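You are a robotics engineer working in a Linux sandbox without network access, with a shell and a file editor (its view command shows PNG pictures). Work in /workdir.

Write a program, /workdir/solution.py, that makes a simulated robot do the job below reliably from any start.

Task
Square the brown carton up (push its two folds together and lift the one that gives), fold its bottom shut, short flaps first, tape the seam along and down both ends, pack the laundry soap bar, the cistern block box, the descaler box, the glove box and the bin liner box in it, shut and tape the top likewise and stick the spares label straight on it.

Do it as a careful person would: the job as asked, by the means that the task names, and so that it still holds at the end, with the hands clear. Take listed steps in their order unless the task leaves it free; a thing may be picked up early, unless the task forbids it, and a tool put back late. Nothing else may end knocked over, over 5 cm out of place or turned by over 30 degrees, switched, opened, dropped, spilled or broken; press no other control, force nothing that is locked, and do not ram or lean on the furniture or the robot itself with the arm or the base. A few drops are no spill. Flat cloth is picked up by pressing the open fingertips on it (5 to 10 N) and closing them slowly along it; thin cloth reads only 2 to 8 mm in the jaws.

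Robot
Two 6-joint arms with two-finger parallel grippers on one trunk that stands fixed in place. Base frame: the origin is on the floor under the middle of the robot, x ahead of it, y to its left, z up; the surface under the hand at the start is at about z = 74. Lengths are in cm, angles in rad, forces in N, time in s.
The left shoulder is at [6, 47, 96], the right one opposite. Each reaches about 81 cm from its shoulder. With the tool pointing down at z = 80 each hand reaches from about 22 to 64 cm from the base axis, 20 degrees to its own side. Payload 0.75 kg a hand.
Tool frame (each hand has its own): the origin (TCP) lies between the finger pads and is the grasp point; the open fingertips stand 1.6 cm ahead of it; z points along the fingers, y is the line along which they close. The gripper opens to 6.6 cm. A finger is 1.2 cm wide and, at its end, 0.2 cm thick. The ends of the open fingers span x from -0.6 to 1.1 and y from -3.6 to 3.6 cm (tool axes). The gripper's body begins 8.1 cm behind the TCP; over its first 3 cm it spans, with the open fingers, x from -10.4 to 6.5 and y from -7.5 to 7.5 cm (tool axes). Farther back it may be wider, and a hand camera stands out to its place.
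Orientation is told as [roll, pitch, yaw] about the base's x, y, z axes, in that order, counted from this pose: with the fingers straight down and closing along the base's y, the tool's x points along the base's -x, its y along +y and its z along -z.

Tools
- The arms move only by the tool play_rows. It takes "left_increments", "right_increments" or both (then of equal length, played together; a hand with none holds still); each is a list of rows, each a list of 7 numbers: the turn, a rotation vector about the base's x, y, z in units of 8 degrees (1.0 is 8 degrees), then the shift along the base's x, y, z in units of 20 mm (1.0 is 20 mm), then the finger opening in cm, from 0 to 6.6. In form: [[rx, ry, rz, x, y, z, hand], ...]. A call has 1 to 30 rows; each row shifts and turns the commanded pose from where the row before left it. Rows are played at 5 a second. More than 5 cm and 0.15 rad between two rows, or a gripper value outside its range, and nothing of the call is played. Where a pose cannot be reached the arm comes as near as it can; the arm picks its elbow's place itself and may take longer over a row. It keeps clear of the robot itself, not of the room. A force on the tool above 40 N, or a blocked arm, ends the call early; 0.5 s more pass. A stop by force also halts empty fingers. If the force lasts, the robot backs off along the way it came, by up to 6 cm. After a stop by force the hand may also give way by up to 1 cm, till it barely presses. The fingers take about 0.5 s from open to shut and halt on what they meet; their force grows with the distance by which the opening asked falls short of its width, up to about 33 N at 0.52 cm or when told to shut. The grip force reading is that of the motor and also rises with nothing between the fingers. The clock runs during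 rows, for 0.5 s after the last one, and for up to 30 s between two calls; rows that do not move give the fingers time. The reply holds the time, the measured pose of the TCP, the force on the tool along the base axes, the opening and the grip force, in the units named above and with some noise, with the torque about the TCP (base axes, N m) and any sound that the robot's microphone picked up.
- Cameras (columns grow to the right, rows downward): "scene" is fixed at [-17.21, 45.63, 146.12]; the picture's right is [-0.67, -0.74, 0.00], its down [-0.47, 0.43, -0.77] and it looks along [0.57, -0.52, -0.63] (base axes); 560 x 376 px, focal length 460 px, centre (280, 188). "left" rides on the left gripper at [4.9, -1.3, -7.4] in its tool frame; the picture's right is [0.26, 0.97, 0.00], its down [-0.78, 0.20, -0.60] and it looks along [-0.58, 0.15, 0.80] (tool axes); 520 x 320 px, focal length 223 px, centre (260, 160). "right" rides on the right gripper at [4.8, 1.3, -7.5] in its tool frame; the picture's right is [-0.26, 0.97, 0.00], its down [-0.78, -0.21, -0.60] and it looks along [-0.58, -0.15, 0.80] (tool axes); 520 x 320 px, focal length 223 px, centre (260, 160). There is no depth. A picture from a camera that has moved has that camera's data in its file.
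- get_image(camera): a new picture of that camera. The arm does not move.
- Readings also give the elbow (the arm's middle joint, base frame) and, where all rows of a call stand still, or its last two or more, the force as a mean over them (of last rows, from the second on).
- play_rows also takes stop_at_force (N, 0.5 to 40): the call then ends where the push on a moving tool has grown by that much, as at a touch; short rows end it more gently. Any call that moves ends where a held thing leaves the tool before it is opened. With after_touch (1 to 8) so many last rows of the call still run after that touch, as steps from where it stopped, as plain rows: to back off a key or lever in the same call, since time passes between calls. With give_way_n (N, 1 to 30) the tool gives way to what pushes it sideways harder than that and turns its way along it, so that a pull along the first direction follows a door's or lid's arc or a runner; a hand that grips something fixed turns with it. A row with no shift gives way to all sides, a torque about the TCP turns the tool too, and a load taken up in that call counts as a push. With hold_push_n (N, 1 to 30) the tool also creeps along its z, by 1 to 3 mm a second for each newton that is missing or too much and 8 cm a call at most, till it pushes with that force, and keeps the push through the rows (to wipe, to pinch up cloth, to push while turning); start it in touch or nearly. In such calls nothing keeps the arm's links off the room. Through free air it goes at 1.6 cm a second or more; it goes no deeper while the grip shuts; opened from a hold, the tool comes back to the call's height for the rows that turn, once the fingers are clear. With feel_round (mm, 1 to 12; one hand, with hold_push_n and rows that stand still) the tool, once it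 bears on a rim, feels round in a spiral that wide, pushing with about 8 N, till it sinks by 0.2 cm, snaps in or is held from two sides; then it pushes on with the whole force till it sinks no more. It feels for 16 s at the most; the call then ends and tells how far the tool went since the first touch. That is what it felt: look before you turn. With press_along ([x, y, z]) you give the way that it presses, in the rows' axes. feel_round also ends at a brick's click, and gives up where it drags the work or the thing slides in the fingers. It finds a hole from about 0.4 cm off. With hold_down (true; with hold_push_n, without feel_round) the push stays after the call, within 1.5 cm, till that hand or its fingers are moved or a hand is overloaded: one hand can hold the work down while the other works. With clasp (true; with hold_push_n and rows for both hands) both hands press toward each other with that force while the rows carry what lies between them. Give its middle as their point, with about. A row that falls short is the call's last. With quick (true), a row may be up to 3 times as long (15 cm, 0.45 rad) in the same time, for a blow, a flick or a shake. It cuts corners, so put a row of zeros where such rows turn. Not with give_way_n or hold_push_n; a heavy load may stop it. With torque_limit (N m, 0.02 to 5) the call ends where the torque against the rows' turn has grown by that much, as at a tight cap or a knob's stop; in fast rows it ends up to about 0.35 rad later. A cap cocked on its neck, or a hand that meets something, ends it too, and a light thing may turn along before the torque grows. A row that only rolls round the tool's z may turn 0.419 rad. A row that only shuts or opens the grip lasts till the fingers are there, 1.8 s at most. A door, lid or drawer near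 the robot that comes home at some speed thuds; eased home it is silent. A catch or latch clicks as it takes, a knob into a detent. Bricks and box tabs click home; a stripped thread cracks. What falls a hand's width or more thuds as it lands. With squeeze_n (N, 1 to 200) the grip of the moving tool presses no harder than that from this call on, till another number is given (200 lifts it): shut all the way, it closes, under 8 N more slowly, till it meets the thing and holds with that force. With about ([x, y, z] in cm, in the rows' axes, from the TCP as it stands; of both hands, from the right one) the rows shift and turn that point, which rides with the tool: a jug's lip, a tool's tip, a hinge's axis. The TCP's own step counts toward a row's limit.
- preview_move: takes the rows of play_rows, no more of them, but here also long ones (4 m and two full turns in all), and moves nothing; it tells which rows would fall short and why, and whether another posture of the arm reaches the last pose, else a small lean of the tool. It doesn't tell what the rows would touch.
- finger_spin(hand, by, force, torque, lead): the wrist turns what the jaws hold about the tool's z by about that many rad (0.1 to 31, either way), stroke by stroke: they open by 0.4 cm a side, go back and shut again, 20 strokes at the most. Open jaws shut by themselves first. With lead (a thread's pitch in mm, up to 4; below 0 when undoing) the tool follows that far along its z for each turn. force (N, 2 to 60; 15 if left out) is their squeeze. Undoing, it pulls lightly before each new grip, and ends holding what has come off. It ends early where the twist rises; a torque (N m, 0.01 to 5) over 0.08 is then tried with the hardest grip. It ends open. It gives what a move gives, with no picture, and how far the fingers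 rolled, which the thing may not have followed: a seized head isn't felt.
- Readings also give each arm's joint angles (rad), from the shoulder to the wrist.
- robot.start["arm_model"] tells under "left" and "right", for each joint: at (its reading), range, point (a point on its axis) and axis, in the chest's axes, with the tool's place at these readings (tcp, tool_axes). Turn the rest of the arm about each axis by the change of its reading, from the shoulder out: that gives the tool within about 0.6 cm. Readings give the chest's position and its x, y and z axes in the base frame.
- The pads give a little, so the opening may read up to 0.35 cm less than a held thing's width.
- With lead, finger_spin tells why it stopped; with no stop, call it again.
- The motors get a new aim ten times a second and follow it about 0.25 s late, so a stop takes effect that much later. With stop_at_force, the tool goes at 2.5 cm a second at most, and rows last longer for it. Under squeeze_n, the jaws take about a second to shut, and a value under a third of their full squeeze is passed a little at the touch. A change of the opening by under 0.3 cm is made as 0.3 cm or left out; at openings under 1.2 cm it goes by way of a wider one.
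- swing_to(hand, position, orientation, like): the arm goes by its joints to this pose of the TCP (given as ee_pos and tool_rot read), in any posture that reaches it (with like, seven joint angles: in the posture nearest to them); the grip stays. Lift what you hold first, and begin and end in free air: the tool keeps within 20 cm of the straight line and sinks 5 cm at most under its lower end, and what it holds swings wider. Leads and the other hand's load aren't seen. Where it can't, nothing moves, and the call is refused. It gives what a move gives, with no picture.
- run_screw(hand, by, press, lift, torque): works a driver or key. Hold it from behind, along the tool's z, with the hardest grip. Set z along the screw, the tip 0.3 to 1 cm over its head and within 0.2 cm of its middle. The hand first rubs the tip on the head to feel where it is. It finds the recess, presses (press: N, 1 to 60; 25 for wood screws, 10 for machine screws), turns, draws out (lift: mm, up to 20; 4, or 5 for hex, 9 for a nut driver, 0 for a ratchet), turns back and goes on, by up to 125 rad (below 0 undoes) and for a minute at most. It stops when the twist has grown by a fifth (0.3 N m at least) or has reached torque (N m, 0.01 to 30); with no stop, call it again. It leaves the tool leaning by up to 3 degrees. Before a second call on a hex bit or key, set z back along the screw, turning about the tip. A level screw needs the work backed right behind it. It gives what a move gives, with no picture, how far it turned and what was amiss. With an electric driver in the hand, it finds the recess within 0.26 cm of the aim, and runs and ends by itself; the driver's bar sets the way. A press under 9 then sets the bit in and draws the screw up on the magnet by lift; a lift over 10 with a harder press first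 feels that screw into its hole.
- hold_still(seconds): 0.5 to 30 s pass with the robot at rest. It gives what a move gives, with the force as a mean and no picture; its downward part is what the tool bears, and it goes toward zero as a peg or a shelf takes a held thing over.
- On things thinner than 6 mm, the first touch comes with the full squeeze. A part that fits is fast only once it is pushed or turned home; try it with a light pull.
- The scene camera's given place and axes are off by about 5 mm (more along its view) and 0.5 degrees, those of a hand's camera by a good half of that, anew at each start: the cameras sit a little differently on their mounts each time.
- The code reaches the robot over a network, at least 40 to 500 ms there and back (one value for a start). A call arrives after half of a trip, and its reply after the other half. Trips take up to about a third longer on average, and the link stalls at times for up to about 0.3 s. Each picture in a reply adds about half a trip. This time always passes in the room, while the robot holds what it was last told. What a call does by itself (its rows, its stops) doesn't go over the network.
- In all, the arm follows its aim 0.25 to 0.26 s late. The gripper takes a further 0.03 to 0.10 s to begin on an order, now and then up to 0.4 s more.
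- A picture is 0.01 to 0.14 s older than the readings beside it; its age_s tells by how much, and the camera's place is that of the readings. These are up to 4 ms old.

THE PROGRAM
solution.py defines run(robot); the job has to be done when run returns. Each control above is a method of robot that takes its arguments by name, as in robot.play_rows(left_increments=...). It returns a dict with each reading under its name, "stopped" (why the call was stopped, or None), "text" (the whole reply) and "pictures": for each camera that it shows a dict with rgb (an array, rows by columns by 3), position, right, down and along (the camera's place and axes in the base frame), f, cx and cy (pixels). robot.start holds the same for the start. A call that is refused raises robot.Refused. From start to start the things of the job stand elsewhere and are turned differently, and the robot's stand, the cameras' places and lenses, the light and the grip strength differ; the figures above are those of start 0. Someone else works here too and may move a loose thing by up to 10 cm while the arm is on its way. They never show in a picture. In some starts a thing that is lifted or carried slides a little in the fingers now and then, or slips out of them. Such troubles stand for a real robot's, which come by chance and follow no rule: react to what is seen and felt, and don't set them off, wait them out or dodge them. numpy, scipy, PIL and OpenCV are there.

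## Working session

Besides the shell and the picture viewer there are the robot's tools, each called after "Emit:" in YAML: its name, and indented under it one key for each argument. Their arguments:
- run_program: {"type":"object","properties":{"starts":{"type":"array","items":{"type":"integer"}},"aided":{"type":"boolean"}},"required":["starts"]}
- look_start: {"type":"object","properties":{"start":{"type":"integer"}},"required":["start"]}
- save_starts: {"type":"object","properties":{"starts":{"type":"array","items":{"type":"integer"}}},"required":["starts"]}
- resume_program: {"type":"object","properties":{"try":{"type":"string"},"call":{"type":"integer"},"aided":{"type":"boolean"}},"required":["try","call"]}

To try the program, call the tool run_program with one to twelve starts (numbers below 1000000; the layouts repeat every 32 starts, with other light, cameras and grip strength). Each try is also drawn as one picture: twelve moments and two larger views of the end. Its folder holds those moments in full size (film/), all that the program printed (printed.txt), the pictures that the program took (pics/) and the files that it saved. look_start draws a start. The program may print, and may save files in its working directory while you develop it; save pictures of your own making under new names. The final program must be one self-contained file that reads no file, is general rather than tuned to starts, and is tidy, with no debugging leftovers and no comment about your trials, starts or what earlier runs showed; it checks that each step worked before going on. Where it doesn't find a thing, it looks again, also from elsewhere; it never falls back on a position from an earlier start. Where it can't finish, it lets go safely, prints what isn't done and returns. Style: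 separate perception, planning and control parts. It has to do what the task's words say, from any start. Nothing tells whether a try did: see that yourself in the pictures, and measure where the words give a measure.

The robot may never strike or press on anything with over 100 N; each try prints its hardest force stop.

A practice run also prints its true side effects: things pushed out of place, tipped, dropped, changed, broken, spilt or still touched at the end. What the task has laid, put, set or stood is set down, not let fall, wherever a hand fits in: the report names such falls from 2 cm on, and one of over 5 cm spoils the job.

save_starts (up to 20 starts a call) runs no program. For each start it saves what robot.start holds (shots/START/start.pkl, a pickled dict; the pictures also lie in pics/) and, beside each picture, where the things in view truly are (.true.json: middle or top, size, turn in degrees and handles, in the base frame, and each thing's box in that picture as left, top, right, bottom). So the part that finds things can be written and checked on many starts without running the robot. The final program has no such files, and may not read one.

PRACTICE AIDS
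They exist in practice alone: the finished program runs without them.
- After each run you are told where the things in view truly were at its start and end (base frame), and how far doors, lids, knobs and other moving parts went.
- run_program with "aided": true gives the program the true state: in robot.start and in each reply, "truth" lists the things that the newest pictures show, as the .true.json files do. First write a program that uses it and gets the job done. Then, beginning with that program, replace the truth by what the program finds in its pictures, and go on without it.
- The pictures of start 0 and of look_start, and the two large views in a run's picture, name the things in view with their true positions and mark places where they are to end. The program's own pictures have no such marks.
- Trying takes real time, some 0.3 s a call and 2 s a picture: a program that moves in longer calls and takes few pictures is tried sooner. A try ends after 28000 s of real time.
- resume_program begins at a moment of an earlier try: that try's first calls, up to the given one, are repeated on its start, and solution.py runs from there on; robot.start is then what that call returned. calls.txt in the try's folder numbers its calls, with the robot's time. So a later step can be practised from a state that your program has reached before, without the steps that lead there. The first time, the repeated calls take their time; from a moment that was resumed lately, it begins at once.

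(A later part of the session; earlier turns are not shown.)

View /workdir/v/a.png

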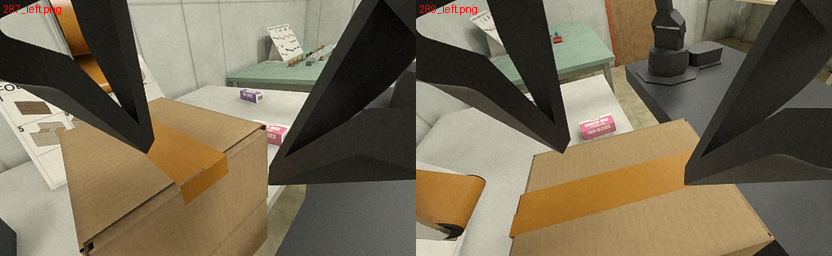

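```bash
cd /workdir && wc -l src/* && cat src/a_geometry.py src/b_perception.py
```

```text
   296 src/a_geometry.py
   199 src/b_perception.py
   275 src/b_things.py
   124 src/c_travel.py
   439 src/d_plan.py
   101 src/d_site.py
   110 src/dev.py
     6 src/devend.py
   314 src/e_control.py
    11 src/exp.py
   447 src/f_job.py
   221 src/lib0.py
    48 src/x0.py
  2591 total
"""Erect a flat carton, tape its bottom, pack it, tape its top and label it.

Parts, in order: geometry, arm model, perception, planning, control, the job.
Lengths are in cm, angles in degrees unless they are joint angles.
"""
from collections import namedtuple
from contextlib import suppress
from copy import copy
from functools import partial
from itertools import product

import cv2
import numpy as np
from scipy import ndimage, optimize, sparse
from scipy.sparse import csgraph
from scipy.spatial import KDTree
from scipy.spatial.distance import cdist
from scipy.spatial.transform import Rotation

# ======================================================================
# Geometry
# ======================================================================

X, Y, Z = np.eye(3)
DOWN = np.diag([-1.0, 1.0, -1.0])
HANDS = ("left", "right")
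SIDE = {"left": Y, "right": -Y}
OTHER = {"left": "right", "right": "left"}
OPEN = 6.6
TIP = 1.6

Pose = namedtuple("Pose", "p R grip push", defaults=[np.zeros(3)])


class Failure(Exception):
    """A step of the job could not be done."""


class Setback(Failure):
    """A step did not work, but may if it is tried again."""


def vec(*values):
    return np.array(values, float)


def unit(v):
    return np.asarray(v, float) / np.linalg.norm(v)


def sind(a):
    return np.sin(np.radians(a))


def cosd(a):
    return np.cos(np.radians(a))


def heading(v):
    return np.degrees(np.arctan2(v[1], v[0]))


def wrap(angle, period=360.0):
    return (angle + period / 2) % period - period / 2


def from_rotvec(w):
    return cv2.Rodrigues(np.asarray(w, float))[0]


def to_rotvec(R):
    return Rotation.from_matrix(R).as_rotvec()


def rot(axis, angle):
    return from_rotvec(unit(axis) * np.radians(angle))


def tool_axes(z, x):
    """Tool orientation with the fingers along z and the camera's side toward x."""
    z = unit(z)
    x = unit(x - z * (x @ z))
    return np.column_stack([x, np.cross(z, x), z])


def shifted(pose, by, grip=None):
    return Pose(pose.p + by, pose.R, pose.grip if grip is None else grip)


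def line(a, b, step=1.5, turn=0.08):
    """Poses from a (left out) to b."""
    w = to_rotvec(b.R @ a.R.T)
    n = int(np.ceil(max(np.linalg.norm(b.p - a.p) / step, np.linalg.norm(w) / turn,
                        np.linalg.norm(b.push - a.push) / 4, 1e-6)))
    return [Pose(a.p + (b.p - a.p) * t, from_rotvec(w * t) @ a.R, b.grip, a.push + (b.push - a.push) * t)
            for t in np.arange(1, n + 1) / n]


def descent(pose, height):
    return [shifted(pose, height * Z)] + line(shifted(pose, height * Z), pose)


def advance(pose, distance=8):
    """Up to a pose along the fingers, so that the hand's camera sees where they go."""
    start = shifted(pose, -distance * pose.R[:, 2])
    return [start] + line(start, pose)


def sweep(pose_at, keys, step=1.0, turn=0.08):
    """Poses of pose_at(*key) as its arguments run evenly through the keys."""
    path = [pose_at(*keys[0])]
    for a, b in zip(keys, keys[1:]):
        a, b = vec(*a), vec(*b)
        middle, end = pose_at(*(a + b) / 2), pose_at(*b)
        n = len(line(path[-1], middle, step, turn)) + len(line(middle, end, step, turn))
        path += [pose_at(*(a + (b - a) * t)) for t in np.arange(1, n + 1) / n]
    return path


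def sweep_both(pose_at, keys, step=1.0, turn=0.08):
    """The same for both hands, in step; pose_at takes the hand first."""
    keys = np.array(keys, float)
    even = [keys[0]]
    for a, b in zip(keys, keys[1:]):
        n = max(len(sweep(partial(pose_at, hand), (a, b), step, turn)) for hand in HANDS)
        even += list(np.linspace(a, b, n)[1:])
    return {hand: [pose_at(hand, *key) for key in even] for hand in HANDS}


def gauss_newton(residuals, values, step=1e-3):
    """One step toward the least sum of squares."""
    now = residuals(values)
    slopes = np.column_stack([(residuals(values + d) - now) / step for d in np.eye(len(values)) * step])
    return values - np.linalg.lstsq(slopes, now, rcond=None)[0]


class Frame:
    """A place and three axes."""

    def __init__(self, p, R):
        self.p, self.R = np.asarray(p, float), np.asarray(R, float)

    @property
    def yaw(self):
        return heading(self.R[:, 0])

    def out(self, points):
        return np.asarray(points, float) @ self.R.T + self.p

    def into(self, points):
        return (np.asarray(points, float) - self.p) @ self.R

    @property
    def inverse(self):
        return Frame(-self.p @ self.R, self.R.T)

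    def moved(self, x, y, yaw):
        other = copy(self)
        other.p, other.R = self.p + (x, y, 0), rot(Z, yaw) @ self.R
        return other

    def frame(self, local):
        return Frame(self.out(local.p), self.R @ local.R)

    def block(self, local):
        return Block(self.out(local.p), self.R @ local.R, local.size)

    def pose(self, local):
        return Pose(self.out(local.p), self.R @ local.R, local.grip, self.R @ local.push)


def alike(a, b, distance, angle):
    """Whether two frames differ by less than a distance and an angle."""
    return np.linalg.norm(a.p - b.p) < distance and np.linalg.norm(to_rotvec(a.R @ b.R.T)) < np.radians(angle)


def regripped(path, held, seen):
    """A path made for a thing at `held` in the tool's frame, changed for that thing lying at `seen`."""
    change = held.frame(seen.inverse)
    return [pose._replace(p=pose.p + pose.R @ change.p, R=pose.R @ change.R) for pose in path]


def upright(x, y, z, yaw):
    return Frame((x, y, z), rot(Z, yaw))


class Block(Frame):
    """A box, given by its middle, axes and size."""

    def __init__(self, p, R, size):
        super().__init__(p, R)
        self.size = np.asarray(size, float)

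    def distance(self, points):
        d = np.abs(self.into(points)) - self.size / 2
        return np.linalg.norm(np.maximum(d, 0), axis=-1) + np.minimum(d.max(axis=-1), 0)

    def surface(self, spacing=2.5):
        ticks = [np.linspace(-1, 1, int(np.ceil(s / spacing)) + 1) for s in self.size]
        grid = np.stack(np.meshgrid(*ticks), -1).reshape(-1, 3)
        return self.out(grid[np.abs(grid).max(1) == 1] * self.size / 2)


def span(low, high):
    """The upright block between two corners."""
    low, high = vec(*low), vec(*high)
    return Block((low + high) / 2, np.eye(3), high - low)


# ======================================================================
# Arm model
# ======================================================================

UPPER_ARM, FOREARM, HAND_LENGTH, ELBOW_OFFSET = 30.58, 30.0, 20.0, 0.196
REACH = 59.4
JOINT_LOW = vec(-3.0, -1.75, 0.1, -2.92, -1.74, -2.92)
JOINT_HIGH = vec(3.0, 1.18, 3.0, 2.92, 2.11, 2.92)
FRICTION_LAG = np.radians([0.17, 0.56, 0.45, 0.2, 0.22, 0.18])
GRAVITY_SAG = np.radians([0.0, 0.92, 0.8, 1.0, 1.05, 0.0]) / 50
STIFFNESS = 100 * vec(43, 265, 227, 78, 37, 10.4)
FLANGE = np.array([[0.0, 0, 1], [0, 1, 0], [-1, 0, 0]])

GRIPPER_BODY = np.vstack([span(low, high).surface() for low, high in (
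    ((-2.5, -7.5, -9.9), (2.5, 7.5, -7.4)),
    ((4.5, -2.5, -8.8), (6.5, 2.5, -6.6)),
    ((-11.5, -2.3, -14.2), (-6.5, 2.3, -10.1)),
    ((-3.5, -3.5, -22.4), (3.5, 3.5, -9.9)))])
FINGER = np.array([(s * w, y, TIP - d) for s in (-1, 1) for d, w, t in (
    (0, 0.5, 0.2), (1.5, 1.0, 0.9), (3, 1.5, 1.6), (5, 2.1, 2.5), (7, 2.5, 2.5)) for y in (0, t)])


def gripper_points(grip):
    finger = FINGER + Y * grip / 2
    return np.vstack([finger, finger * (1, -1, 1), GRIPPER_BODY])


def shoulder(hand):
    return vec(6, 0, 96) + 47 * SIDE[hand]


def forward(hand, q):
    """TCP, tool axes, and each joint's point and axis."""
    sign = -SIDE[hand][1]
    waist = from_rotvec(Z * sign * q[0])
    fore = waist @ from_rotvec(Y * (q[1] + q[2] - np.pi / 2))
    rolled = fore @ from_rotvec(X * sign * q[3])
    R = rolled @ from_rotvec(Y * q[4]) @ from_rotvec(X * sign * q[5]) @ FLANGE
    base = shoulder(hand)
    elbow = base + waist @ from_rotvec(Y * (q[1] + ELBOW_OFFSET)) @ Z * UPPER_ARM
    wrist = elbow + fore[:, 0] * FOREARM
    points = np.array([base, base, elbow, wrist, wrist, wrist])
    axes = np.array([sign * Z, waist[:, 1], waist[:, 1], sign * fore[:, 0], rolled[:, 1], sign * R[:, 2]])
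    return wrist + HAND_LENGTH * R[:, 2], R, points, axes


def postures(hand, pose):
    """All joint angles that reach the pose."""
    sign = -SIDE[hand][1]
    w = pose.p - HAND_LENGTH * pose.R[:, 2] - shoulder(hand)
    dist = np.linalg.norm(w)
    if not 12 < dist < REACH:
        return []
    waist, rise = np.arctan2(w[1], w[0]), np.arcsin(w[2] / dist)
    at_shoulder = np.arccos((UPPER_ARM ** 2 + dist ** 2 - FOREARM ** 2) / (2 * UPPER_ARM * dist))
    pitch = np.arccos((FOREARM ** 2 + dist ** 2 - UPPER_ARM ** 2) / (2 * FOREARM * dist)) - rise
    lift = np.pi / 2 - rise - at_shoulder - ELBOW_OFFSET
    W = (from_rotvec(Z * waist) @ from_rotvec(Y * pitch)).T @ pose.R @ FLANGE.T
    found = [vec(sign * waist, lift, pitch + np.pi / 2 - lift,
                 sign * np.arctan2(f * W[1, 0], -f * W[2, 0]),
                 f * np.arccos(np.clip(W[0, 0], -1, 1)),
                 sign * np.arctan2(f * W[0, 1], f * W[0, 2])) for f in (1, -1)]
    return [q for q in found if (q > JOINT_LOW).all() and (q < JOINT_HIGH).all()]


def track(hand, path, q):
    """Joint angles along a path that begins near q; None if the arm cannot follow it."""
    joints = []
    for pose in path:
        near = [n for n in postures(hand, pose) if np.abs(n - q).max() < 0.7]
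        if not near:
            return None
        q = near[0]
        joints.append(q)
    return joints


def entries(hand, path):
    """The postures at the path's first pose from which all of it can be followed."""
    return [q for q in postures(hand, path[0]) if track(hand, path, q)]


def ease(hand, path):
    """How far (rad) the best way of following a path stays from the joints' ends and from a straight wrist."""
    runs = [np.array(run) for q in postures(hand, path[0]) if (run := track(hand, path, q))]
    return max((min((run - JOINT_LOW).min(), (JOINT_HIGH - run).min(), np.abs(run[:, 4]).min()) for run in runs),
               default=-1.0)


# ======================================================================
# Perception: cameras
# ======================================================================

Colour = namedtuple("Colour", "hue spread saturation")
AGAINST = 0.8


class View(Frame):
    """A picture, with its camera's place and axes (right, down, along)."""

    def __init__(self, name, picture, q):
        axes = np.column_stack([picture["right"], picture["down"], picture["along"]])
        super().__init__(picture["position"], Rotation.from_matrix(axes).as_matrix())
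        self.name, self.q, self.given = name, q, Frame(self.p, self.R)
        self.rgb, self.f = np.asarray(picture["rgb"], np.uint8), picture["f"]
        self.centre = vec(picture["cx"], picture["cy"]) - 0.5
        self.hsv, self.known = None, {}

    def project(self, points):
        local = self.into(points)
        return local[..., :2] / np.maximum(local[..., 2:], 0.1) * self.f + self.centre

    def rays(self, pixels):
        flat = (np.asarray(pixels, float) - self.centre) / self.f
        return np.concatenate([flat, np.ones_like(flat[..., :1])], -1) @ self.R.T

    def sample(self, image, points):
        """An image's values at a grid of points; zero outside the picture."""
        pixels = np.where(self.into(points)[..., 2:] > 2, self.project(points), -9).astype(np.float32)
        return cv2.remap(image, pixels, None, cv2.INTER_LINEAR)

    def balance(self, white):
        self.hsv = cv2.cvtColor((cv2.GaussianBlur(self.rgb, (0, 0), 0.8) / white).astype(np.float32), cv2.COLOR_RGB2HSV)
        return self

    def evidence(self, colour):
        """For each pixel: 1 if it has the colour, 0 if the black robot may hide it, else below 0."""
        if colour not in self.known:
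            hue, saturation, light = cv2.split(self.hsv)
            has = (np.abs(wrap(hue - colour.hue)) <= colour.spread) & (saturation >= colour.saturation)
            dark = (light < 0.55) & (saturation * light < 0.12)
            has = cv2.morphologyEx(np.uint8(has & ~dark), cv2.MORPH_CLOSE, np.ones((7, 7)))
            self.known[colour] = cv2.GaussianBlur(np.float32(np.where(has, 1, -AGAINST * ~dark)), (0, 0), 1.5)
        return self.known[colour]

    def ahead(self, points):
        """The corners of that part of a convex solid which is ahead of the camera."""
        depth = self.into(points)[:, 2:] - 1.5
        front = depth[:, 0] > 0
        cuts = [points[front] + (p - points[front]) * depth[front] / (depth[front] - d)
                for p, d in zip(points[~front], depth[~front])]
        return np.vstack([points[front], *cuts])

    def covered(self, colour, outlines):
        """The evidence in the pixels that convex outlines cover."""
        hulls = [self.project(points) for points in map(self.ahead, outlines) if len(points)]
        if not hulls:
            return np.zeros(0)
        corners = np.vstack(hulls)
        low, high = (np.clip(ends, 0, self.rgb.shape[1::-1]).astype(int) for ends in (corners.min(0), corners.max(0) + 2))
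        if (low >= high).any():
            return np.zeros(0)
        canvas = np.zeros((high - low)[::-1], np.uint8)
        for hull in hulls:
            cv2.fillConvexPoly(canvas, cv2.convexHull(np.int32(16 * (hull - low))), 1, shift=4)
        return self.evidence(colour)[low[1]:high[1], low[0]:high[0]][canvas.view(bool)]


class Calibration:
    """How the arms and cameras differ from their readings.

    For each camera: the shift and turn of its mount; for those on an arm also the
    shift of the arm's foot and the offsets of its joints.
    """

    SPREAD = np.array([
        *[[0.2, 0.2, 0.4] + [0.004] * 3 + [0.4, 0.4, 0.08] + [0.015, 0.005, 0.008, 0.05, 0.025, 0.045]] * 2,
        [0.4, 0.4, 0.7] + [0.007] * 3 + [0.0] * 9])

    def __init__(self, values=None):
        table = np.zeros(self.SPREAD.shape)
        if values is not None:
            table[self.SPREAD > 0] = values * self.SPREAD[self.SPREAD > 0]
        rows = dict(zip((*HANDS, "scene"), table))
        self.mount = {name: Frame(row[:3], from_rotvec(row[3:6])) for name, row in rows.items()}
        self.foot = {hand: rows[hand][6:9] for hand in HANDS}
        self.offset = {hand: rows[hand][9:] for hand in HANDS}

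    def on_arm(self, hand, q, frame):
        """Where a frame that rides on the tool truly is, at these joint readings."""
        read, true = Frame(*forward(hand, q)[:2]), Frame(*forward(hand, q + self.offset[hand])[:2])
        return Frame(true.out(read.into(frame.p)) + self.foot[hand], true.R @ read.R.T @ frame.R)

    def camera(self, view):
        frame = self.on_arm(view.name, view.q, view.given) if view.name in HANDS else view.given
        return Frame(frame.out(self.mount[view.name].p), frame.R @ self.mount[view.name].R)

    def correct(self, view):
        frame = self.camera(view)
        view.p, view.R = frame.p, frame.R
        return view


def finger_mask(views):
    """The part of a hand camera's pictures that stays dark whatever it looks at."""
    brightest = np.percentile([cv2.blur(view.rgb.max(2), (3, 3)) for view in views], 90, axis=0)
    return ndimage.binary_dilation(brightest < 0.5 * np.percentile(brightest, 75), iterations=4)


def features(view, hidden):
    gray = cv2.resize(cv2.cvtColor(view.rgb, cv2.COLOR_RGB2GRAY), None, fx=2, fy=2, interpolation=cv2.INTER_CUBIC)
    free = None if hidden is None else np.kron(~hidden, np.ones((2, 2))).astype(np.uint8)
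    keys, words = cv2.SIFT_create(1500, contrastThreshold=0.025, enable_precise_upscale=True).detectAndCompute(gray, free)
    if not keys:
        return np.zeros((0, 2)), np.zeros((0, 128))
    return (np.array([k.pt for k in keys]) - 0.5) / 2, np.sqrt(words / words.sum(1, keepdims=True))


def match(a, b, found_a, found_b, slack):
    """Pairs of features that look alike and whose rays nearly meet ahead of both cameras."""
    ra, rb = (r / np.linalg.norm(r, axis=1, keepdims=True) for r in (a.rays(found_a[0]), b.rays(found_b[0])))
    if min(len(ra), len(rb)) < 2:
        return []
    base = unit(b.p - a.p)
    na, nb = np.cross(base, ra), np.cross(base, rb)
    scale = np.hypot(np.linalg.norm(na, axis=1)[:, None], np.linalg.norm(nb, axis=1))
    meets = (np.abs(na @ rb.T) < slack * scale) & (na @ nb.T > 0) & ((ra @ base)[:, None] - rb @ base > -slack)
    unlike = np.sqrt(np.maximum(2 - 2 * found_a[1] @ found_b[1].T, 0))
    unlike[~meets] = 0.62
    best, second = unlike.argmin(1), np.partition(unlike, 1, axis=1)[:, 1]
    return [(i, j) for i, j in enumerate(best)
            if unlike[i, j] < min(0.45, 0.8 * second[i]) and unlike[:, j].argmin() == i]


class Tracks:
    """Spots that are seen in several views."""

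    def __init__(self, views, found, slack, chained):
        self.views = views
        pixels = np.vstack([f[0] for f in found])
        owner = np.concatenate([np.full(len(f[0]), k) for k, f in enumerate(found)])
        first = np.searchsorted(owner, range(len(views)))
        pairs = np.array([(first[a] + i, first[b] + j) for a in range(len(views)) for b in range(a)
                          if np.linalg.norm(views[a].p - views[b].p) > 2
                          for i, j in match(views[a], views[b], found[a], found[b], slack)], int).reshape(-1, 2)
        members, self.track = pairs.ravel(), np.arange(pairs.size) // 2
        if chained:
            links = sparse.coo_matrix((np.ones(len(pairs)), pairs.T), shape=(len(owner),) * 2)
            members = np.unique(pairs)
            self.track = np.unique(csgraph.connected_components(links)[1][members], return_inverse=True)[1]
        self.owner, self.pixels = owner[members], pixels[members]
        self.focal = np.array([view.f for view in views])[self.owner]
        self.flat = (self.pixels - np.array([view.centre for view in views])[self.owner]) / self.focal[:, None]
        self.range = np.full(len(members), 40.0)
        self.sum = sparse.csr_matrix((np.ones(len(members)), (self.track, np.arange(len(members)))))

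    def errors(self, cameras):
        """By how many pixels each sighting misses the place where its track's rays meet."""
        p, R = np.array([c.p for c in cameras])[self.owner], np.array([c.R for c in cameras])[self.owner]
        normals = R[:, :, :2] - R[:, :, 2:] * self.flat[:, None, :]
        weighted = normals @ normals.transpose(0, 2, 1) / self.range[:, None, None] ** 2
        left = (self.sum @ weighted.reshape(-1, 9)).reshape(-1, 3, 3) + 1e-12 * np.eye(3)
        self.points = np.linalg.solve(left, (self.sum @ np.einsum("nij,nj->ni", weighted, p))[..., None])[..., 0]
        local = np.einsum("ni,nij->nj", self.points[self.track] - p, R)
        self.depth = np.maximum(local[:, 2], 5.0)
        return (local[:, :2] / self.depth[:, None] - self.flat) * self.focal[:, None]

    def misses(self, cameras):
        """For each sighting, the error of its whole track; endless for spots too near or too far."""
        self.errors(cameras)
        self.range = self.depth
        squares = (self.errors(cameras) ** 2).sum(1) + 1e9 * ((self.depth < 12) | (self.depth > 400))
        return np.sqrt(self.sum @ squares / (np.bincount(self.track) - 1))[self.track]


def calibrate(views):
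    """The calibration under which the views agree best, and the spots that they agree on."""
    hidden = {hand: finger_mask([view for view in views if view.name == hand]) for hand in HANDS}
    found = [features(view, hidden.get(view.name)) for view in views]
    values = np.zeros(np.count_nonzero(Calibration.SPREAD))

    def cameras(v):
        calibration = Calibration(v)
        return [calibration.camera(view) for view in views]

    for slack, chained, tolerances in ((0.11, False, (16, 10, 6, 4, 2.5, 1.5)), (0.012, False, (1.5, 1)),
                                       (0.005, True, (1.5, 1, 1, 0.8, 0.8))):
        tracks = Tracks([Calibration(values).correct(view) for view in views], found, slack, chained)
        for tolerance in tolerances:
            miss = tracks.misses(cameras(values))
            scale = (1 / (1 + (miss / tolerance) ** 2) / tolerance)[:, None]
            values = gauss_newton(lambda v: np.r_[(tracks.errors(cameras(v)) * scale).ravel(), v], values)
    agreeing = [views[k].name for k in tracks.owner[miss < 1]]
    if min(agreeing.count(hand) for hand in HANDS) < 150:
        raise Setback("the cameras' pictures do not agree")
    return Calibration(values), tracks.points[np.unique(tracks.track[miss < 1])]
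```

```bash
cd /workdir && cat src/b_things.py src/c_travel.py
```

```text
# ======================================================================
# Perception: things, found by laying their coloured shapes over the pictures
# ======================================================================

TABLE = 74.0
PLATFORM = span((-30, -65, 76.8), (17.7, 65, 83))
CARD, RED, TEAL = Colour(34, 11, 0.2), Colour(2, 12, 0.25), Colour(190, 14, 0.09)
COLOURED, BLACK = Colour(0, 180, 0.13), Colour(0, -1, 0)

Item = namedtuple("Item", "size hand colour")
ITEMS = {"laundry soap bar": Item((9.5, 5.2, 3.4), "left", Colour(54, 11, 0.33)),
         "cistern block box": Item((9.8, 5.0, 3.0), "left", Colour(220, 16, 0.22)),
         "descaler box": Item((8.2, 4.4, 3.6), "left", Colour(145, 25, 0.17)),
         "glove box": Item((10.5, 5.0, 3.8), "right", Colour(332, 18, 0.15)),
         "bin liner box": Item((11.0, 4.4, 4.0), "right", Colour(268, 22, 0.15))}
FLAT, CARTON, GUN, LABEL, FEEDER, LEAFLET = "flat carton", "carton", "tape gun", "label", "label feeder", "leaflet"
HALF_LENGTH, HALF_WIDTH, WALL, FLAP = 12.2, 8.7, 10.6, 8.3
FLAT_SIZE = vec(40.7, 27.7, 1.0)
LABEL_LENGTH, LABEL_WIDTH, FEEDER_HEIGHT = 11.4, 7.6, 7.5


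def corners(low, high):
    return np.array(list(product(*zip(low, high))), float)


def grid(frame, xs, ys):
    return frame.out(np.stack(np.meshgrid(xs, ys, [0.0], indexing="ij"), -1)[:, :, 0])


def table_colour(views):
    """What the grey table looks like to one camera."""
    points = grid(upright(0, 0, TABLE, 0), np.arange(24, 56), np.arange(-64, 56))
    seen = np.vstack([view.sample(view.rgb, points).reshape(-1, 3) for view in views])
    seen = seen[seen.min(1) > 0]
    return np.median(seen[seen[:, 2] >= 0.8 * np.percentile(seen[:, 2], 92)], axis=0)


class Fit:
    """A shape laid over some views. shape(eye, *values) gives, by colour, the convex outlines seen from the eye."""

    def __init__(self, shape, views, values):
        self.shape, self.views, self.values = shape, views, vec(*values)
        self.pixels = np.concatenate([view.covered(*part) for view in views for part in shape(view.p, *values).items()])
        self.score = self.pixels.sum()

    @property
    def support(self):
        """The share of the shape's visible pixels that have its colour; low if hardly any are visible."""
        return np.count_nonzero(self.pixels > 0.2) / (np.count_nonzero(np.abs(self.pixels) > 0.2) + 60)

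    def refined(self, steps, fineness=0.05):
        steps = vec(*steps)
        found = optimize.minimize(lambda u: -Fit(self.shape, self.views, self.values + u * steps).score, 0 * steps,
                                  method="Nelder-Mead", options={"initial_simplex": np.eye(len(steps) + 1, len(steps)),
                                                                 "xatol": fineness, "fatol": np.inf})
        return Fit(self.shape, self.views, self.values + found.x * steps)


def best_fit(shape, views, guesses, steps, keep=4):
    def score(fit):
        return fit.score
    rough = sorted((Fit(shape, views, guess) for guess in guesses), key=score)[-keep:]
    return max((fit.refined(steps, 0.15) for fit in rough), key=score).refined(-0.5 * vec(*steps))


def steepness(view, points):
    return (view.p - points)[..., 2] / np.linalg.norm(view.p - points, axis=-1)


def survey_map(views, colour, height):
    """A grid at some height over the table, and each view's vote for a colour at its points."""
    points = grid(upright(0, 0, TABLE + height, 0), np.arange(12, 84, 0.5), np.arange(-84, 72, 0.5))
    return points, np.array([view.sample(view.evidence(colour), points) * steepness(view, points) ** 3 for view in views])


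def patch(views, colour, height, width):
    """Where the views agree on a patch of some colour and width at some height over the table."""
    points, votes = survey_map(views, colour, height)
    share = np.maximum(votes, 0).sum(0) / (np.abs(votes).sum(0) + 1)
    middle, around = (ndimage.gaussian_filter(share, size * width, mode="constant") for size in (0.6, 2.4))
    return points.reshape(-1, 3)[np.argmax(middle - 2 * around)]


def from_above(views, place):
    """The views that look down on a place most steeply."""
    least = 0.7 * max(steepness(view, place) for view in views)
    return [view for view in views if steepness(view, place) > least]


def item_shape(item, eye, frame):
    """A small box is coloured but for a band along its top and one of its ends. Glare may make it pale."""
    half, pale = vec(*item.size) / 2, item.colour._replace(saturation=0.08)
    faces = [(Z, (-1, -0.45, 1), (1, 1, 1)), (X, (1, -1, -1), (1, 1, 1)),
             (Y, (-1, 1, -1), (1, 1, 1)), (-Y, (-1, -1, -1), (1, -1, 1))]
    return {pale: [frame.out(half * corners(low, high)) for normal, low, high in faces if frame.into(eye) / half @ normal > 1]}


def find_item(name, views):
    def lying(x, y, yaw):
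        return Block((x, y, TABLE + item.size[2] / 2), rot(Z, yaw), item.size)
    item = ITEMS[name]
    place = patch(views, item.colour, item.size[2], 5)
    guesses = [(*upright(*place, yaw).out(-0.5 * Y)[:2], yaw) for yaw in range(0, 360, 30)]
    fit = best_fit(lambda eye, *values: item_shape(item, eye, lying(*values)), from_above(views, place), guesses, (1, 1, 8), 8)
    return lying(*fit.values) if fit.support > 0.45 else None


def find_flat(views):
    """The flat carton's frame on the table. Its x points from the fold with the short wall on top to the other one."""
    outline = corners(FLAT_SIZE * (-0.5, -0.5, 0), FLAT_SIZE * (0.5, 0.5, 0.9))
    place = patch(views, CARD, 1, 25)
    views, guesses = from_above(views, place), [(*place[:2], yaw) for yaw in range(0, 180, 15)]
    fit = best_fit(lambda eye, x, y, yaw: {CARD: [upright(x, y, TABLE, yaw).out(outline)]}, views, guesses, (1, 1, 3), 2)
    x, y, yaw = fit.values

    def slits(frame):
        """How much darker than its surroundings the card is where the slits between the flaps would be."""
        points = grid(frame, np.arange(-6.5, -0.4, 0.1), np.r_[-12:-6, 7:13]) + 1.3 * Z
        lines = np.hstack([view.sample(view.hsv[..., 2], points)[:, view.sample(view.evidence(CARD), points[::60]).min(0) > 0]
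                           for view in views])
        return np.sum(1 - lines.min(0) / np.median(lines, axis=0)) / (lines.shape[1] + 1)
    return max((upright(x, y, TABLE, yaw + turn) for turn in (0, 180)), key=slits) if fit.support > 0.85 else None


# The gun's frame: origin where the handle begins, x toward the roller, y toward the roll, z up as it lies.
GUN_HEIGHT, HUB = 2.9, vec(5.7, 2.7, 2.5)
CIRCLE = np.array([(cosd(a), sind(a), 0) for a in range(0, 360, 20)])
HANDLE = corners((-13.1, -1.05, -1.2), (-0.1, 1.05, 1.2))


def gun_shape(eye, gun):
    return {RED: [gun.out(HANDLE), gun.out(HUB + 3.6 * CIRCLE)]}


def find_gun(views):
    def lying(x, y, yaw):
        return upright(x, y, TABLE + GUN_HEIGHT, yaw)
    place = patch(views, RED, GUN_HEIGHT + HUB[2], 7)
    fit = best_fit(lambda eye, *values: gun_shape(eye, lying(*values)), from_above(views, place),
                   [(*upright(*place, yaw).out(-HUB)[:2], yaw) for yaw in range(0, 360, 8)], (0.8, 0.8, 4))
    return lying(*fit.values) if fit.support > 0.75 else None


def label_shape(label, ground):
    """The teal band at the end of the label to which its x points, and a margin of what the label lies on."""
    end, side = LABEL_LENGTH / 2, LABEL_WIDTH / 2
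    parts = {TEAL: [((end - 2.3, -side, 0), (end, side, 0))],
             ground: [((-2, way * side, 0), (end, way * (side + 1.6), 0)) for way in (1, -1)]
             + [((end, -side, 0), (end + 2, side, 0))]}
    return {colour: [label.out(corners(*ends)) for ends in outlines] for colour, outlines in parts.items()}


def band_shape(eye, label):
    return {TEAL: label_shape(label, BLACK)[TEAL]}


def find_label(views, height=FEEDER_HEIGHT, ground=BLACK):
    def lying(x, y, yaw):
        return upright(*vec(x, y, TABLE + height) - rot(Z, yaw) @ X * (LABEL_LENGTH / 2 - 1.15), yaw)
    place = patch(views, TEAL, height, 3)
    views, guesses = from_above(views, place), [(*place[:2], yaw) for yaw in range(-72, 73, 12)]
    label = lying(*best_fit(lambda eye, *values: label_shape(lying(*values), ground), views, guesses, (0.8, 0.8, 4)).values)
    return label if Fit(lambda eye: band_shape(eye, label), views, ()).support > 0.3 else None


SHAPES = {GUN: gun_shape, LABEL: lambda eye, label: label_shape(label, BLACK),
          **{name: partial(item_shape, item) for name, item in ITEMS.items()}}


def find_near(shape, frame, views):
    """Where exactly a thing lies, if it still lies about at a frame."""
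    fit = best_fit(lambda eye, *values: shape(eye, frame.moved(*values)), views, [(0, 0, 0)], (0.8, 0.8, 4))
    found = frame.moved(*fit.values)
    return found if fit.support > 0.5 and alike(frame, found, 1.3, 7) else None


def slid(held, swivel, x=0.0, z=0.0, roll=0.0):
    """A frame in the tool's frame after it has moved between the pads. To roll, it has to prise them apart."""
    R = rot(Z, roll) @ rot(Y, swivel)
    return Frame(vec(x, 0, z) + Z - R @ Z, R).frame(held)


def find_held(shape, tool, held, views, support, steps=(4, 0.5, 0.5)):
    """Where a thing lies in the tool's frame that lay at `held` in it."""
    guesses = [(angle, 0, 0, 0)[:len(steps)] for angle in (-30, -15, 0, 15, 30)]
    fit = best_fit(lambda eye, *values: shape(eye, tool.frame(slid(held, *values))), views, guesses, steps, 2)
    return slid(held, *fit.refined(steps).values) if fit.support > support else None


def find_leaflet(spots):
    """The leaning sheet on which most of the spots beyond the things lie, as a thick block."""
    spots = spots[span((50, -70, TABLE + 3), (98, 40, TABLE + 30)).distance(spots) < 0]

    def on_sheet(R):
        depths = spots @ R[:, 0]
        counts, edges = np.histogram(depths, np.arange(-60, 120, 0.5))
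        return spots[np.abs(depths - edges[np.convolve(counts, (1, 1)).argmax()]) < 0.5] @ R
    R = max((rot(Z, yaw) @ rot(Y, lean) for yaw in range(-40, 41) for lean in range(20, 41, 2)), key=lambda R: len(on_sheet(R)))
    if len(on_sheet(R)) < 40:
        return None
    low, high = np.percentile(on_sheet(R), (1.5, 98.5), axis=0) + ((0, -7, -6), (10, 3, 1))
    return Block(R @ (low + high) / 2, R, high - low)


def find_table(views):
    """The outline of the grey table top."""
    points, votes = survey_map(views, COLOURED, 0)
    parts = ndimage.label(ndimage.binary_opening(votes.sum(0) < -0.4 * np.abs(votes).sum(0) - 0.05, iterations=3))[0]
    top = (parts == np.bincount(parts[parts > 0]).argmax()) | (np.abs(points[..., :2] - (40, 0)) < (19, 40)).all(-1)
    return cv2.convexHull(np.float32(points[top][:, :2]))


class Carton(Frame):
    """The erected carton: the middle of its walls, with x along the long ones and z toward the flaps to be worked on.

    `flaps` are the angles by which the near, far, right and left one are folded in;
    `skirt` is how far open flaps stand out at the other end.
    """

    def __init__(self, p, R, skirt, flaps=(0, 0, 0, 0), shear=0.0):
        super().__init__(p, R)
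        self.skirt, self.flaps, self.shear = skirt, vec(*flaps), shear
        self.rim, self.across = Frame(self.out(WALL / 2 * Z), R), rot(Z, shear) @ Y

    def outlines(self):
        along, across = (HALF_LENGTH + 0.15) * X, (HALF_WIDTH + 0.15) * self.across
        parts = [corners((-1, -1, -WALL - self.skirt), (1, 1, 0.2)) @ (along, across, Z)]
        for middle, half, angle in zip((-along, along, -across, across), (across, across, along, along), self.flaps):
            flap = (FLAP + 0.2) * (Z * cosd(angle) - unit(middle) * sind(angle))
            parts.append(corners((1, -0.97, 0), (1, 0.97, 1)) @ (middle, half, flap))
        return [self.rim.out(part) for part in parts]

    @property
    def bulk(self):
        points = self.into(np.vstack(self.outlines()))
        return self.block(span(points.min(0), points.max(0)))


def find_carton(guess, views):
    def at(x, y, yaw, shear, *flaps):
        return Carton(guess.p + (x, y, 0), rot(Z, yaw) @ guess.R, guess.skirt, (*guess.flaps[:2], *flaps), shear)

    def shape(eye, *values):
        return {CARD: at(*values).outlines()}
    guesses = [(x, y, 0, guess.shear, *guess.flaps[2:]) for x, y in product((-8, 0, 8), repeat=2)]
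    fit = best_fit(shape, views, guesses, (2, 2, 5, 5, 3, 3), 2).refined((0.5, 0.5, 2, 3, 6, 6))
    return at(*fit.values) if fit.support > 0.8 else None


class World:
    """What is known of the table: its outline, and a frame for each thing that stands on it."""

    BULK = {GUN: [span((-13.3, -1.1, -1.2), (0, 1.1, 1.2)), span((0, -2.7, -2.9), (11.1, 8.1, 2.9)),
                  span((11, -4.5, -2.9), (17.4, 0, 2.9))],
            FEEDER: [span((-3.4, -6, -FEEDER_HEIGHT), (8.4, 6, 0))],
            LABEL: [span((-LABEL_LENGTH / 2, -LABEL_WIDTH / 2, -0.3), (0, LABEL_WIDTH / 2, 0.1))],
            FLAT: [span(FLAT_SIZE * (-0.5, -0.5, 0), FLAT_SIZE * (0.5, 0.5, 1.3))]}

    def __init__(self):
        self.outline = None
        self.things = {"unseen things": span((15, -80, 60), (90, 80, 84)), "unseen leaflet": span((60, -55, 60), (90, 12, 102))}

    def bulk(self, name, frame=None):
        frame = frame or self.things[name]
        if name in self.BULK:
            return [frame.block(part) for part in self.BULK[name]]
        return [frame.bulk if name == CARTON else frame]

    def obstacles(self, ignore=()):
        return [PLATFORM] + [block for name in self.things if name not in ignore for block in self.bulk(name)]

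    def on_table(self, points, margin):
        return all(cv2.pointPolygonTest(self.outline, (x, y), True) > margin for x, y, _ in points)


# ======================================================================
# Planning: free moves
# ======================================================================

def body_balls(hand, q, grip, load=None):
    """Centres and radii of balls that cover an arm, its gripper and its load."""
    p, R, points, _ = forward(hand, q)
    local = gripper_points(grip) if load is None else np.vstack([gripper_points(grip), load])
    links = np.vstack([np.linspace(points[0], points[2], 7)[4:], np.linspace(points[2], points[3], 8)[1:]])
    return np.vstack([local @ R.T + p, links]), np.r_[np.zeros(len(local)), np.full(len(links), 4.5)]


class Room:
    """What one arm has to keep clear of."""

    def __init__(self, hand, blocks, other_arm, grip, load):
        self.hand, self.grip, self.load = hand, grip, load
        self.blocks = [Block(shoulder(hand) - 6 * Z, np.eye(3), (16, 16, 20)), *blocks]
        self.other_arm = other_arm

    def clearance(self, q):
        centres, radii = body_balls(self.hand, q, self.grip, self.load)
        gaps = [centres[:, 2] - TABLE] + [b.distance(centres) for b in self.blocks]
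        if self.other_arm is not None:
            gaps.append((cdist(centres, self.other_arm[0]) - self.other_arm[1]).min(1) - 2.0)
        return (np.min(gaps, axis=0) - radii).min()

    def is_free(self, a, b, margin):
        """Whether the straight way in joint space keeps the margin, or what its ends have of it."""
        n = int(np.abs((b - a) * (60, 60, 45, 25, 25, 20)).sum() / 4) + 2
        first, last = (min(margin, self.clearance(q) - 0.3) for q in (a, b))
        order = sorted(range(1, n), key=lambda k: (k % 4, abs(k - n / 2)))
        return all(self.clearance(a + (b - a) * k / n) >= min(margin, first + 0.2 * (k - 1), last + 0.2 * (n - 1 - k))
                   for k in order)

    def route(self, start, goal, margin=2.5):
        """Joint-space waypoints from start to goal, or None."""
        if self.is_free(start, goal, margin):
            return [start, goal]
        stops = []
        for q in (start, goal):
            p, R = forward(self.hand, q)[:2]
            inward = unit((shoulder(self.hand) - p) * (1, 1, 0))
            for by in (6 * Z, -7 * R[:, 2], 10 * Z + 6 * inward, 18 * Z + 12 * inward, 8 * Z + 15 * SIDE[self.hand]):
                stops += postures(self.hand, Pose(p + by, R, 0))
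        rng = np.random.default_rng(0)
        for spread in np.linspace(0.15, 0.7, 60):
            q = start + (goal - start) * rng.uniform() + rng.normal(0, spread, 6) - vec(0, 0.3, 0, 0, 0, 0)
            stops.append(np.clip(q, JOINT_LOW + 0.25, JOINT_HIGH - 0.1))
        nodes = [start, goal] + [q for q in stops if abs(q[4]) > 0.3 and self.clearance(q) > margin + 0.5]
        cost = cdist(*[np.array(nodes) * (2, 2, 1.5, 0.7, 1, 0.5)] * 2) + 0.3
        checked = {(0, 1)}
        cost[0, 1] = np.inf
        for _ in range(300):
            before = csgraph.dijkstra(cost, indices=0, return_predecessors=True)[1]
            if before[1] < 0:
                return None
            chain = [1]
            while chain[0] != 0:
                chain.insert(0, before[chain[0]])
            for a, b in zip(chain, chain[1:]):
                if (a, b) not in checked and not self.is_free(nodes[a], nodes[b], margin):
                    cost[a, b] = np.inf
                    break
                checked.add((a, b))
            else:
                return [nodes[k] for k in chain]
        return None


def joint_steps(hand, a, b):
    """An eased run of joint angles from a (left out) to b, each step fit for a row."""
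    n = 2
    while True:
        run = [a + (b - a) * (1 - np.cos(np.pi * k / n)) / 2 for k in range(n + 1)]
        poses = [forward(hand, q)[:2] for q in run]
        if np.abs(np.diff(run, axis=0)).max() < 0.2 and all(
                np.linalg.norm(u[0] - v[0]) < 3.2 and np.trace(u[1] @ v[1].T) > 1 + 2 * np.cos(0.12)
                for u, v in zip(poses, poses[1:])):
            return run[1:]
        n += 1 + n // 6


class Way:
    """Paths of the hands and the points that their load passes: how freely the arms follow them, and what is in the way."""

    def __init__(self, paths, load=(), ignore=()):
        self.freedom, self.ignore = min(ease(hand, path) for hand, path in paths), ignore
        hands = np.array([gripper_points(pose.grip) @ pose.R.T + pose.p for _, path in paths for pose in path])
        self.headroom = hands[:, 2 * len(FINGER):, 2].min() - TABLE + 0.3
        self.points = np.vstack([*hands, *load])

    def gap(self, blocks):
        return min(block.distance(self.points).min() for block in blocks)

    def blocked_by(self, world):
        return [name for name in ITEMS if name in world.things and name not in self.ignore and self.gap(world.bulk(name)) < 1]

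    def cost(self, world):
        if self.freedom < 0.03:
            return np.inf
        room = min(self.headroom, self.gap(world.obstacles([*ITEMS, *self.ignore])))
        return 0.5 * len(self.blocked_by(world)) + 10 * max(0, 0.15 - self.freedom) + 4 * max(0, 1.3 - room) ** 2


def carried(block, path):
    """The points that a block passes when it rides with the tool from a path's first pose on."""
    held = Frame(*path[0][:2]).into(block.surface())
    return [Frame(*pose[:2]).out(held) for pose in path]


def easiest(world, options, way_of):
    """The option whose way costs least, that way and its cost. Options come in the order of preference."""
    best = None
    for option in options:
        way = way_of(option)
        cost = way.cost(world)
        if best is None or cost < best[2] - 0.05:
            best = option, way, cost
        if cost < 0.05:
            break
    return best
```

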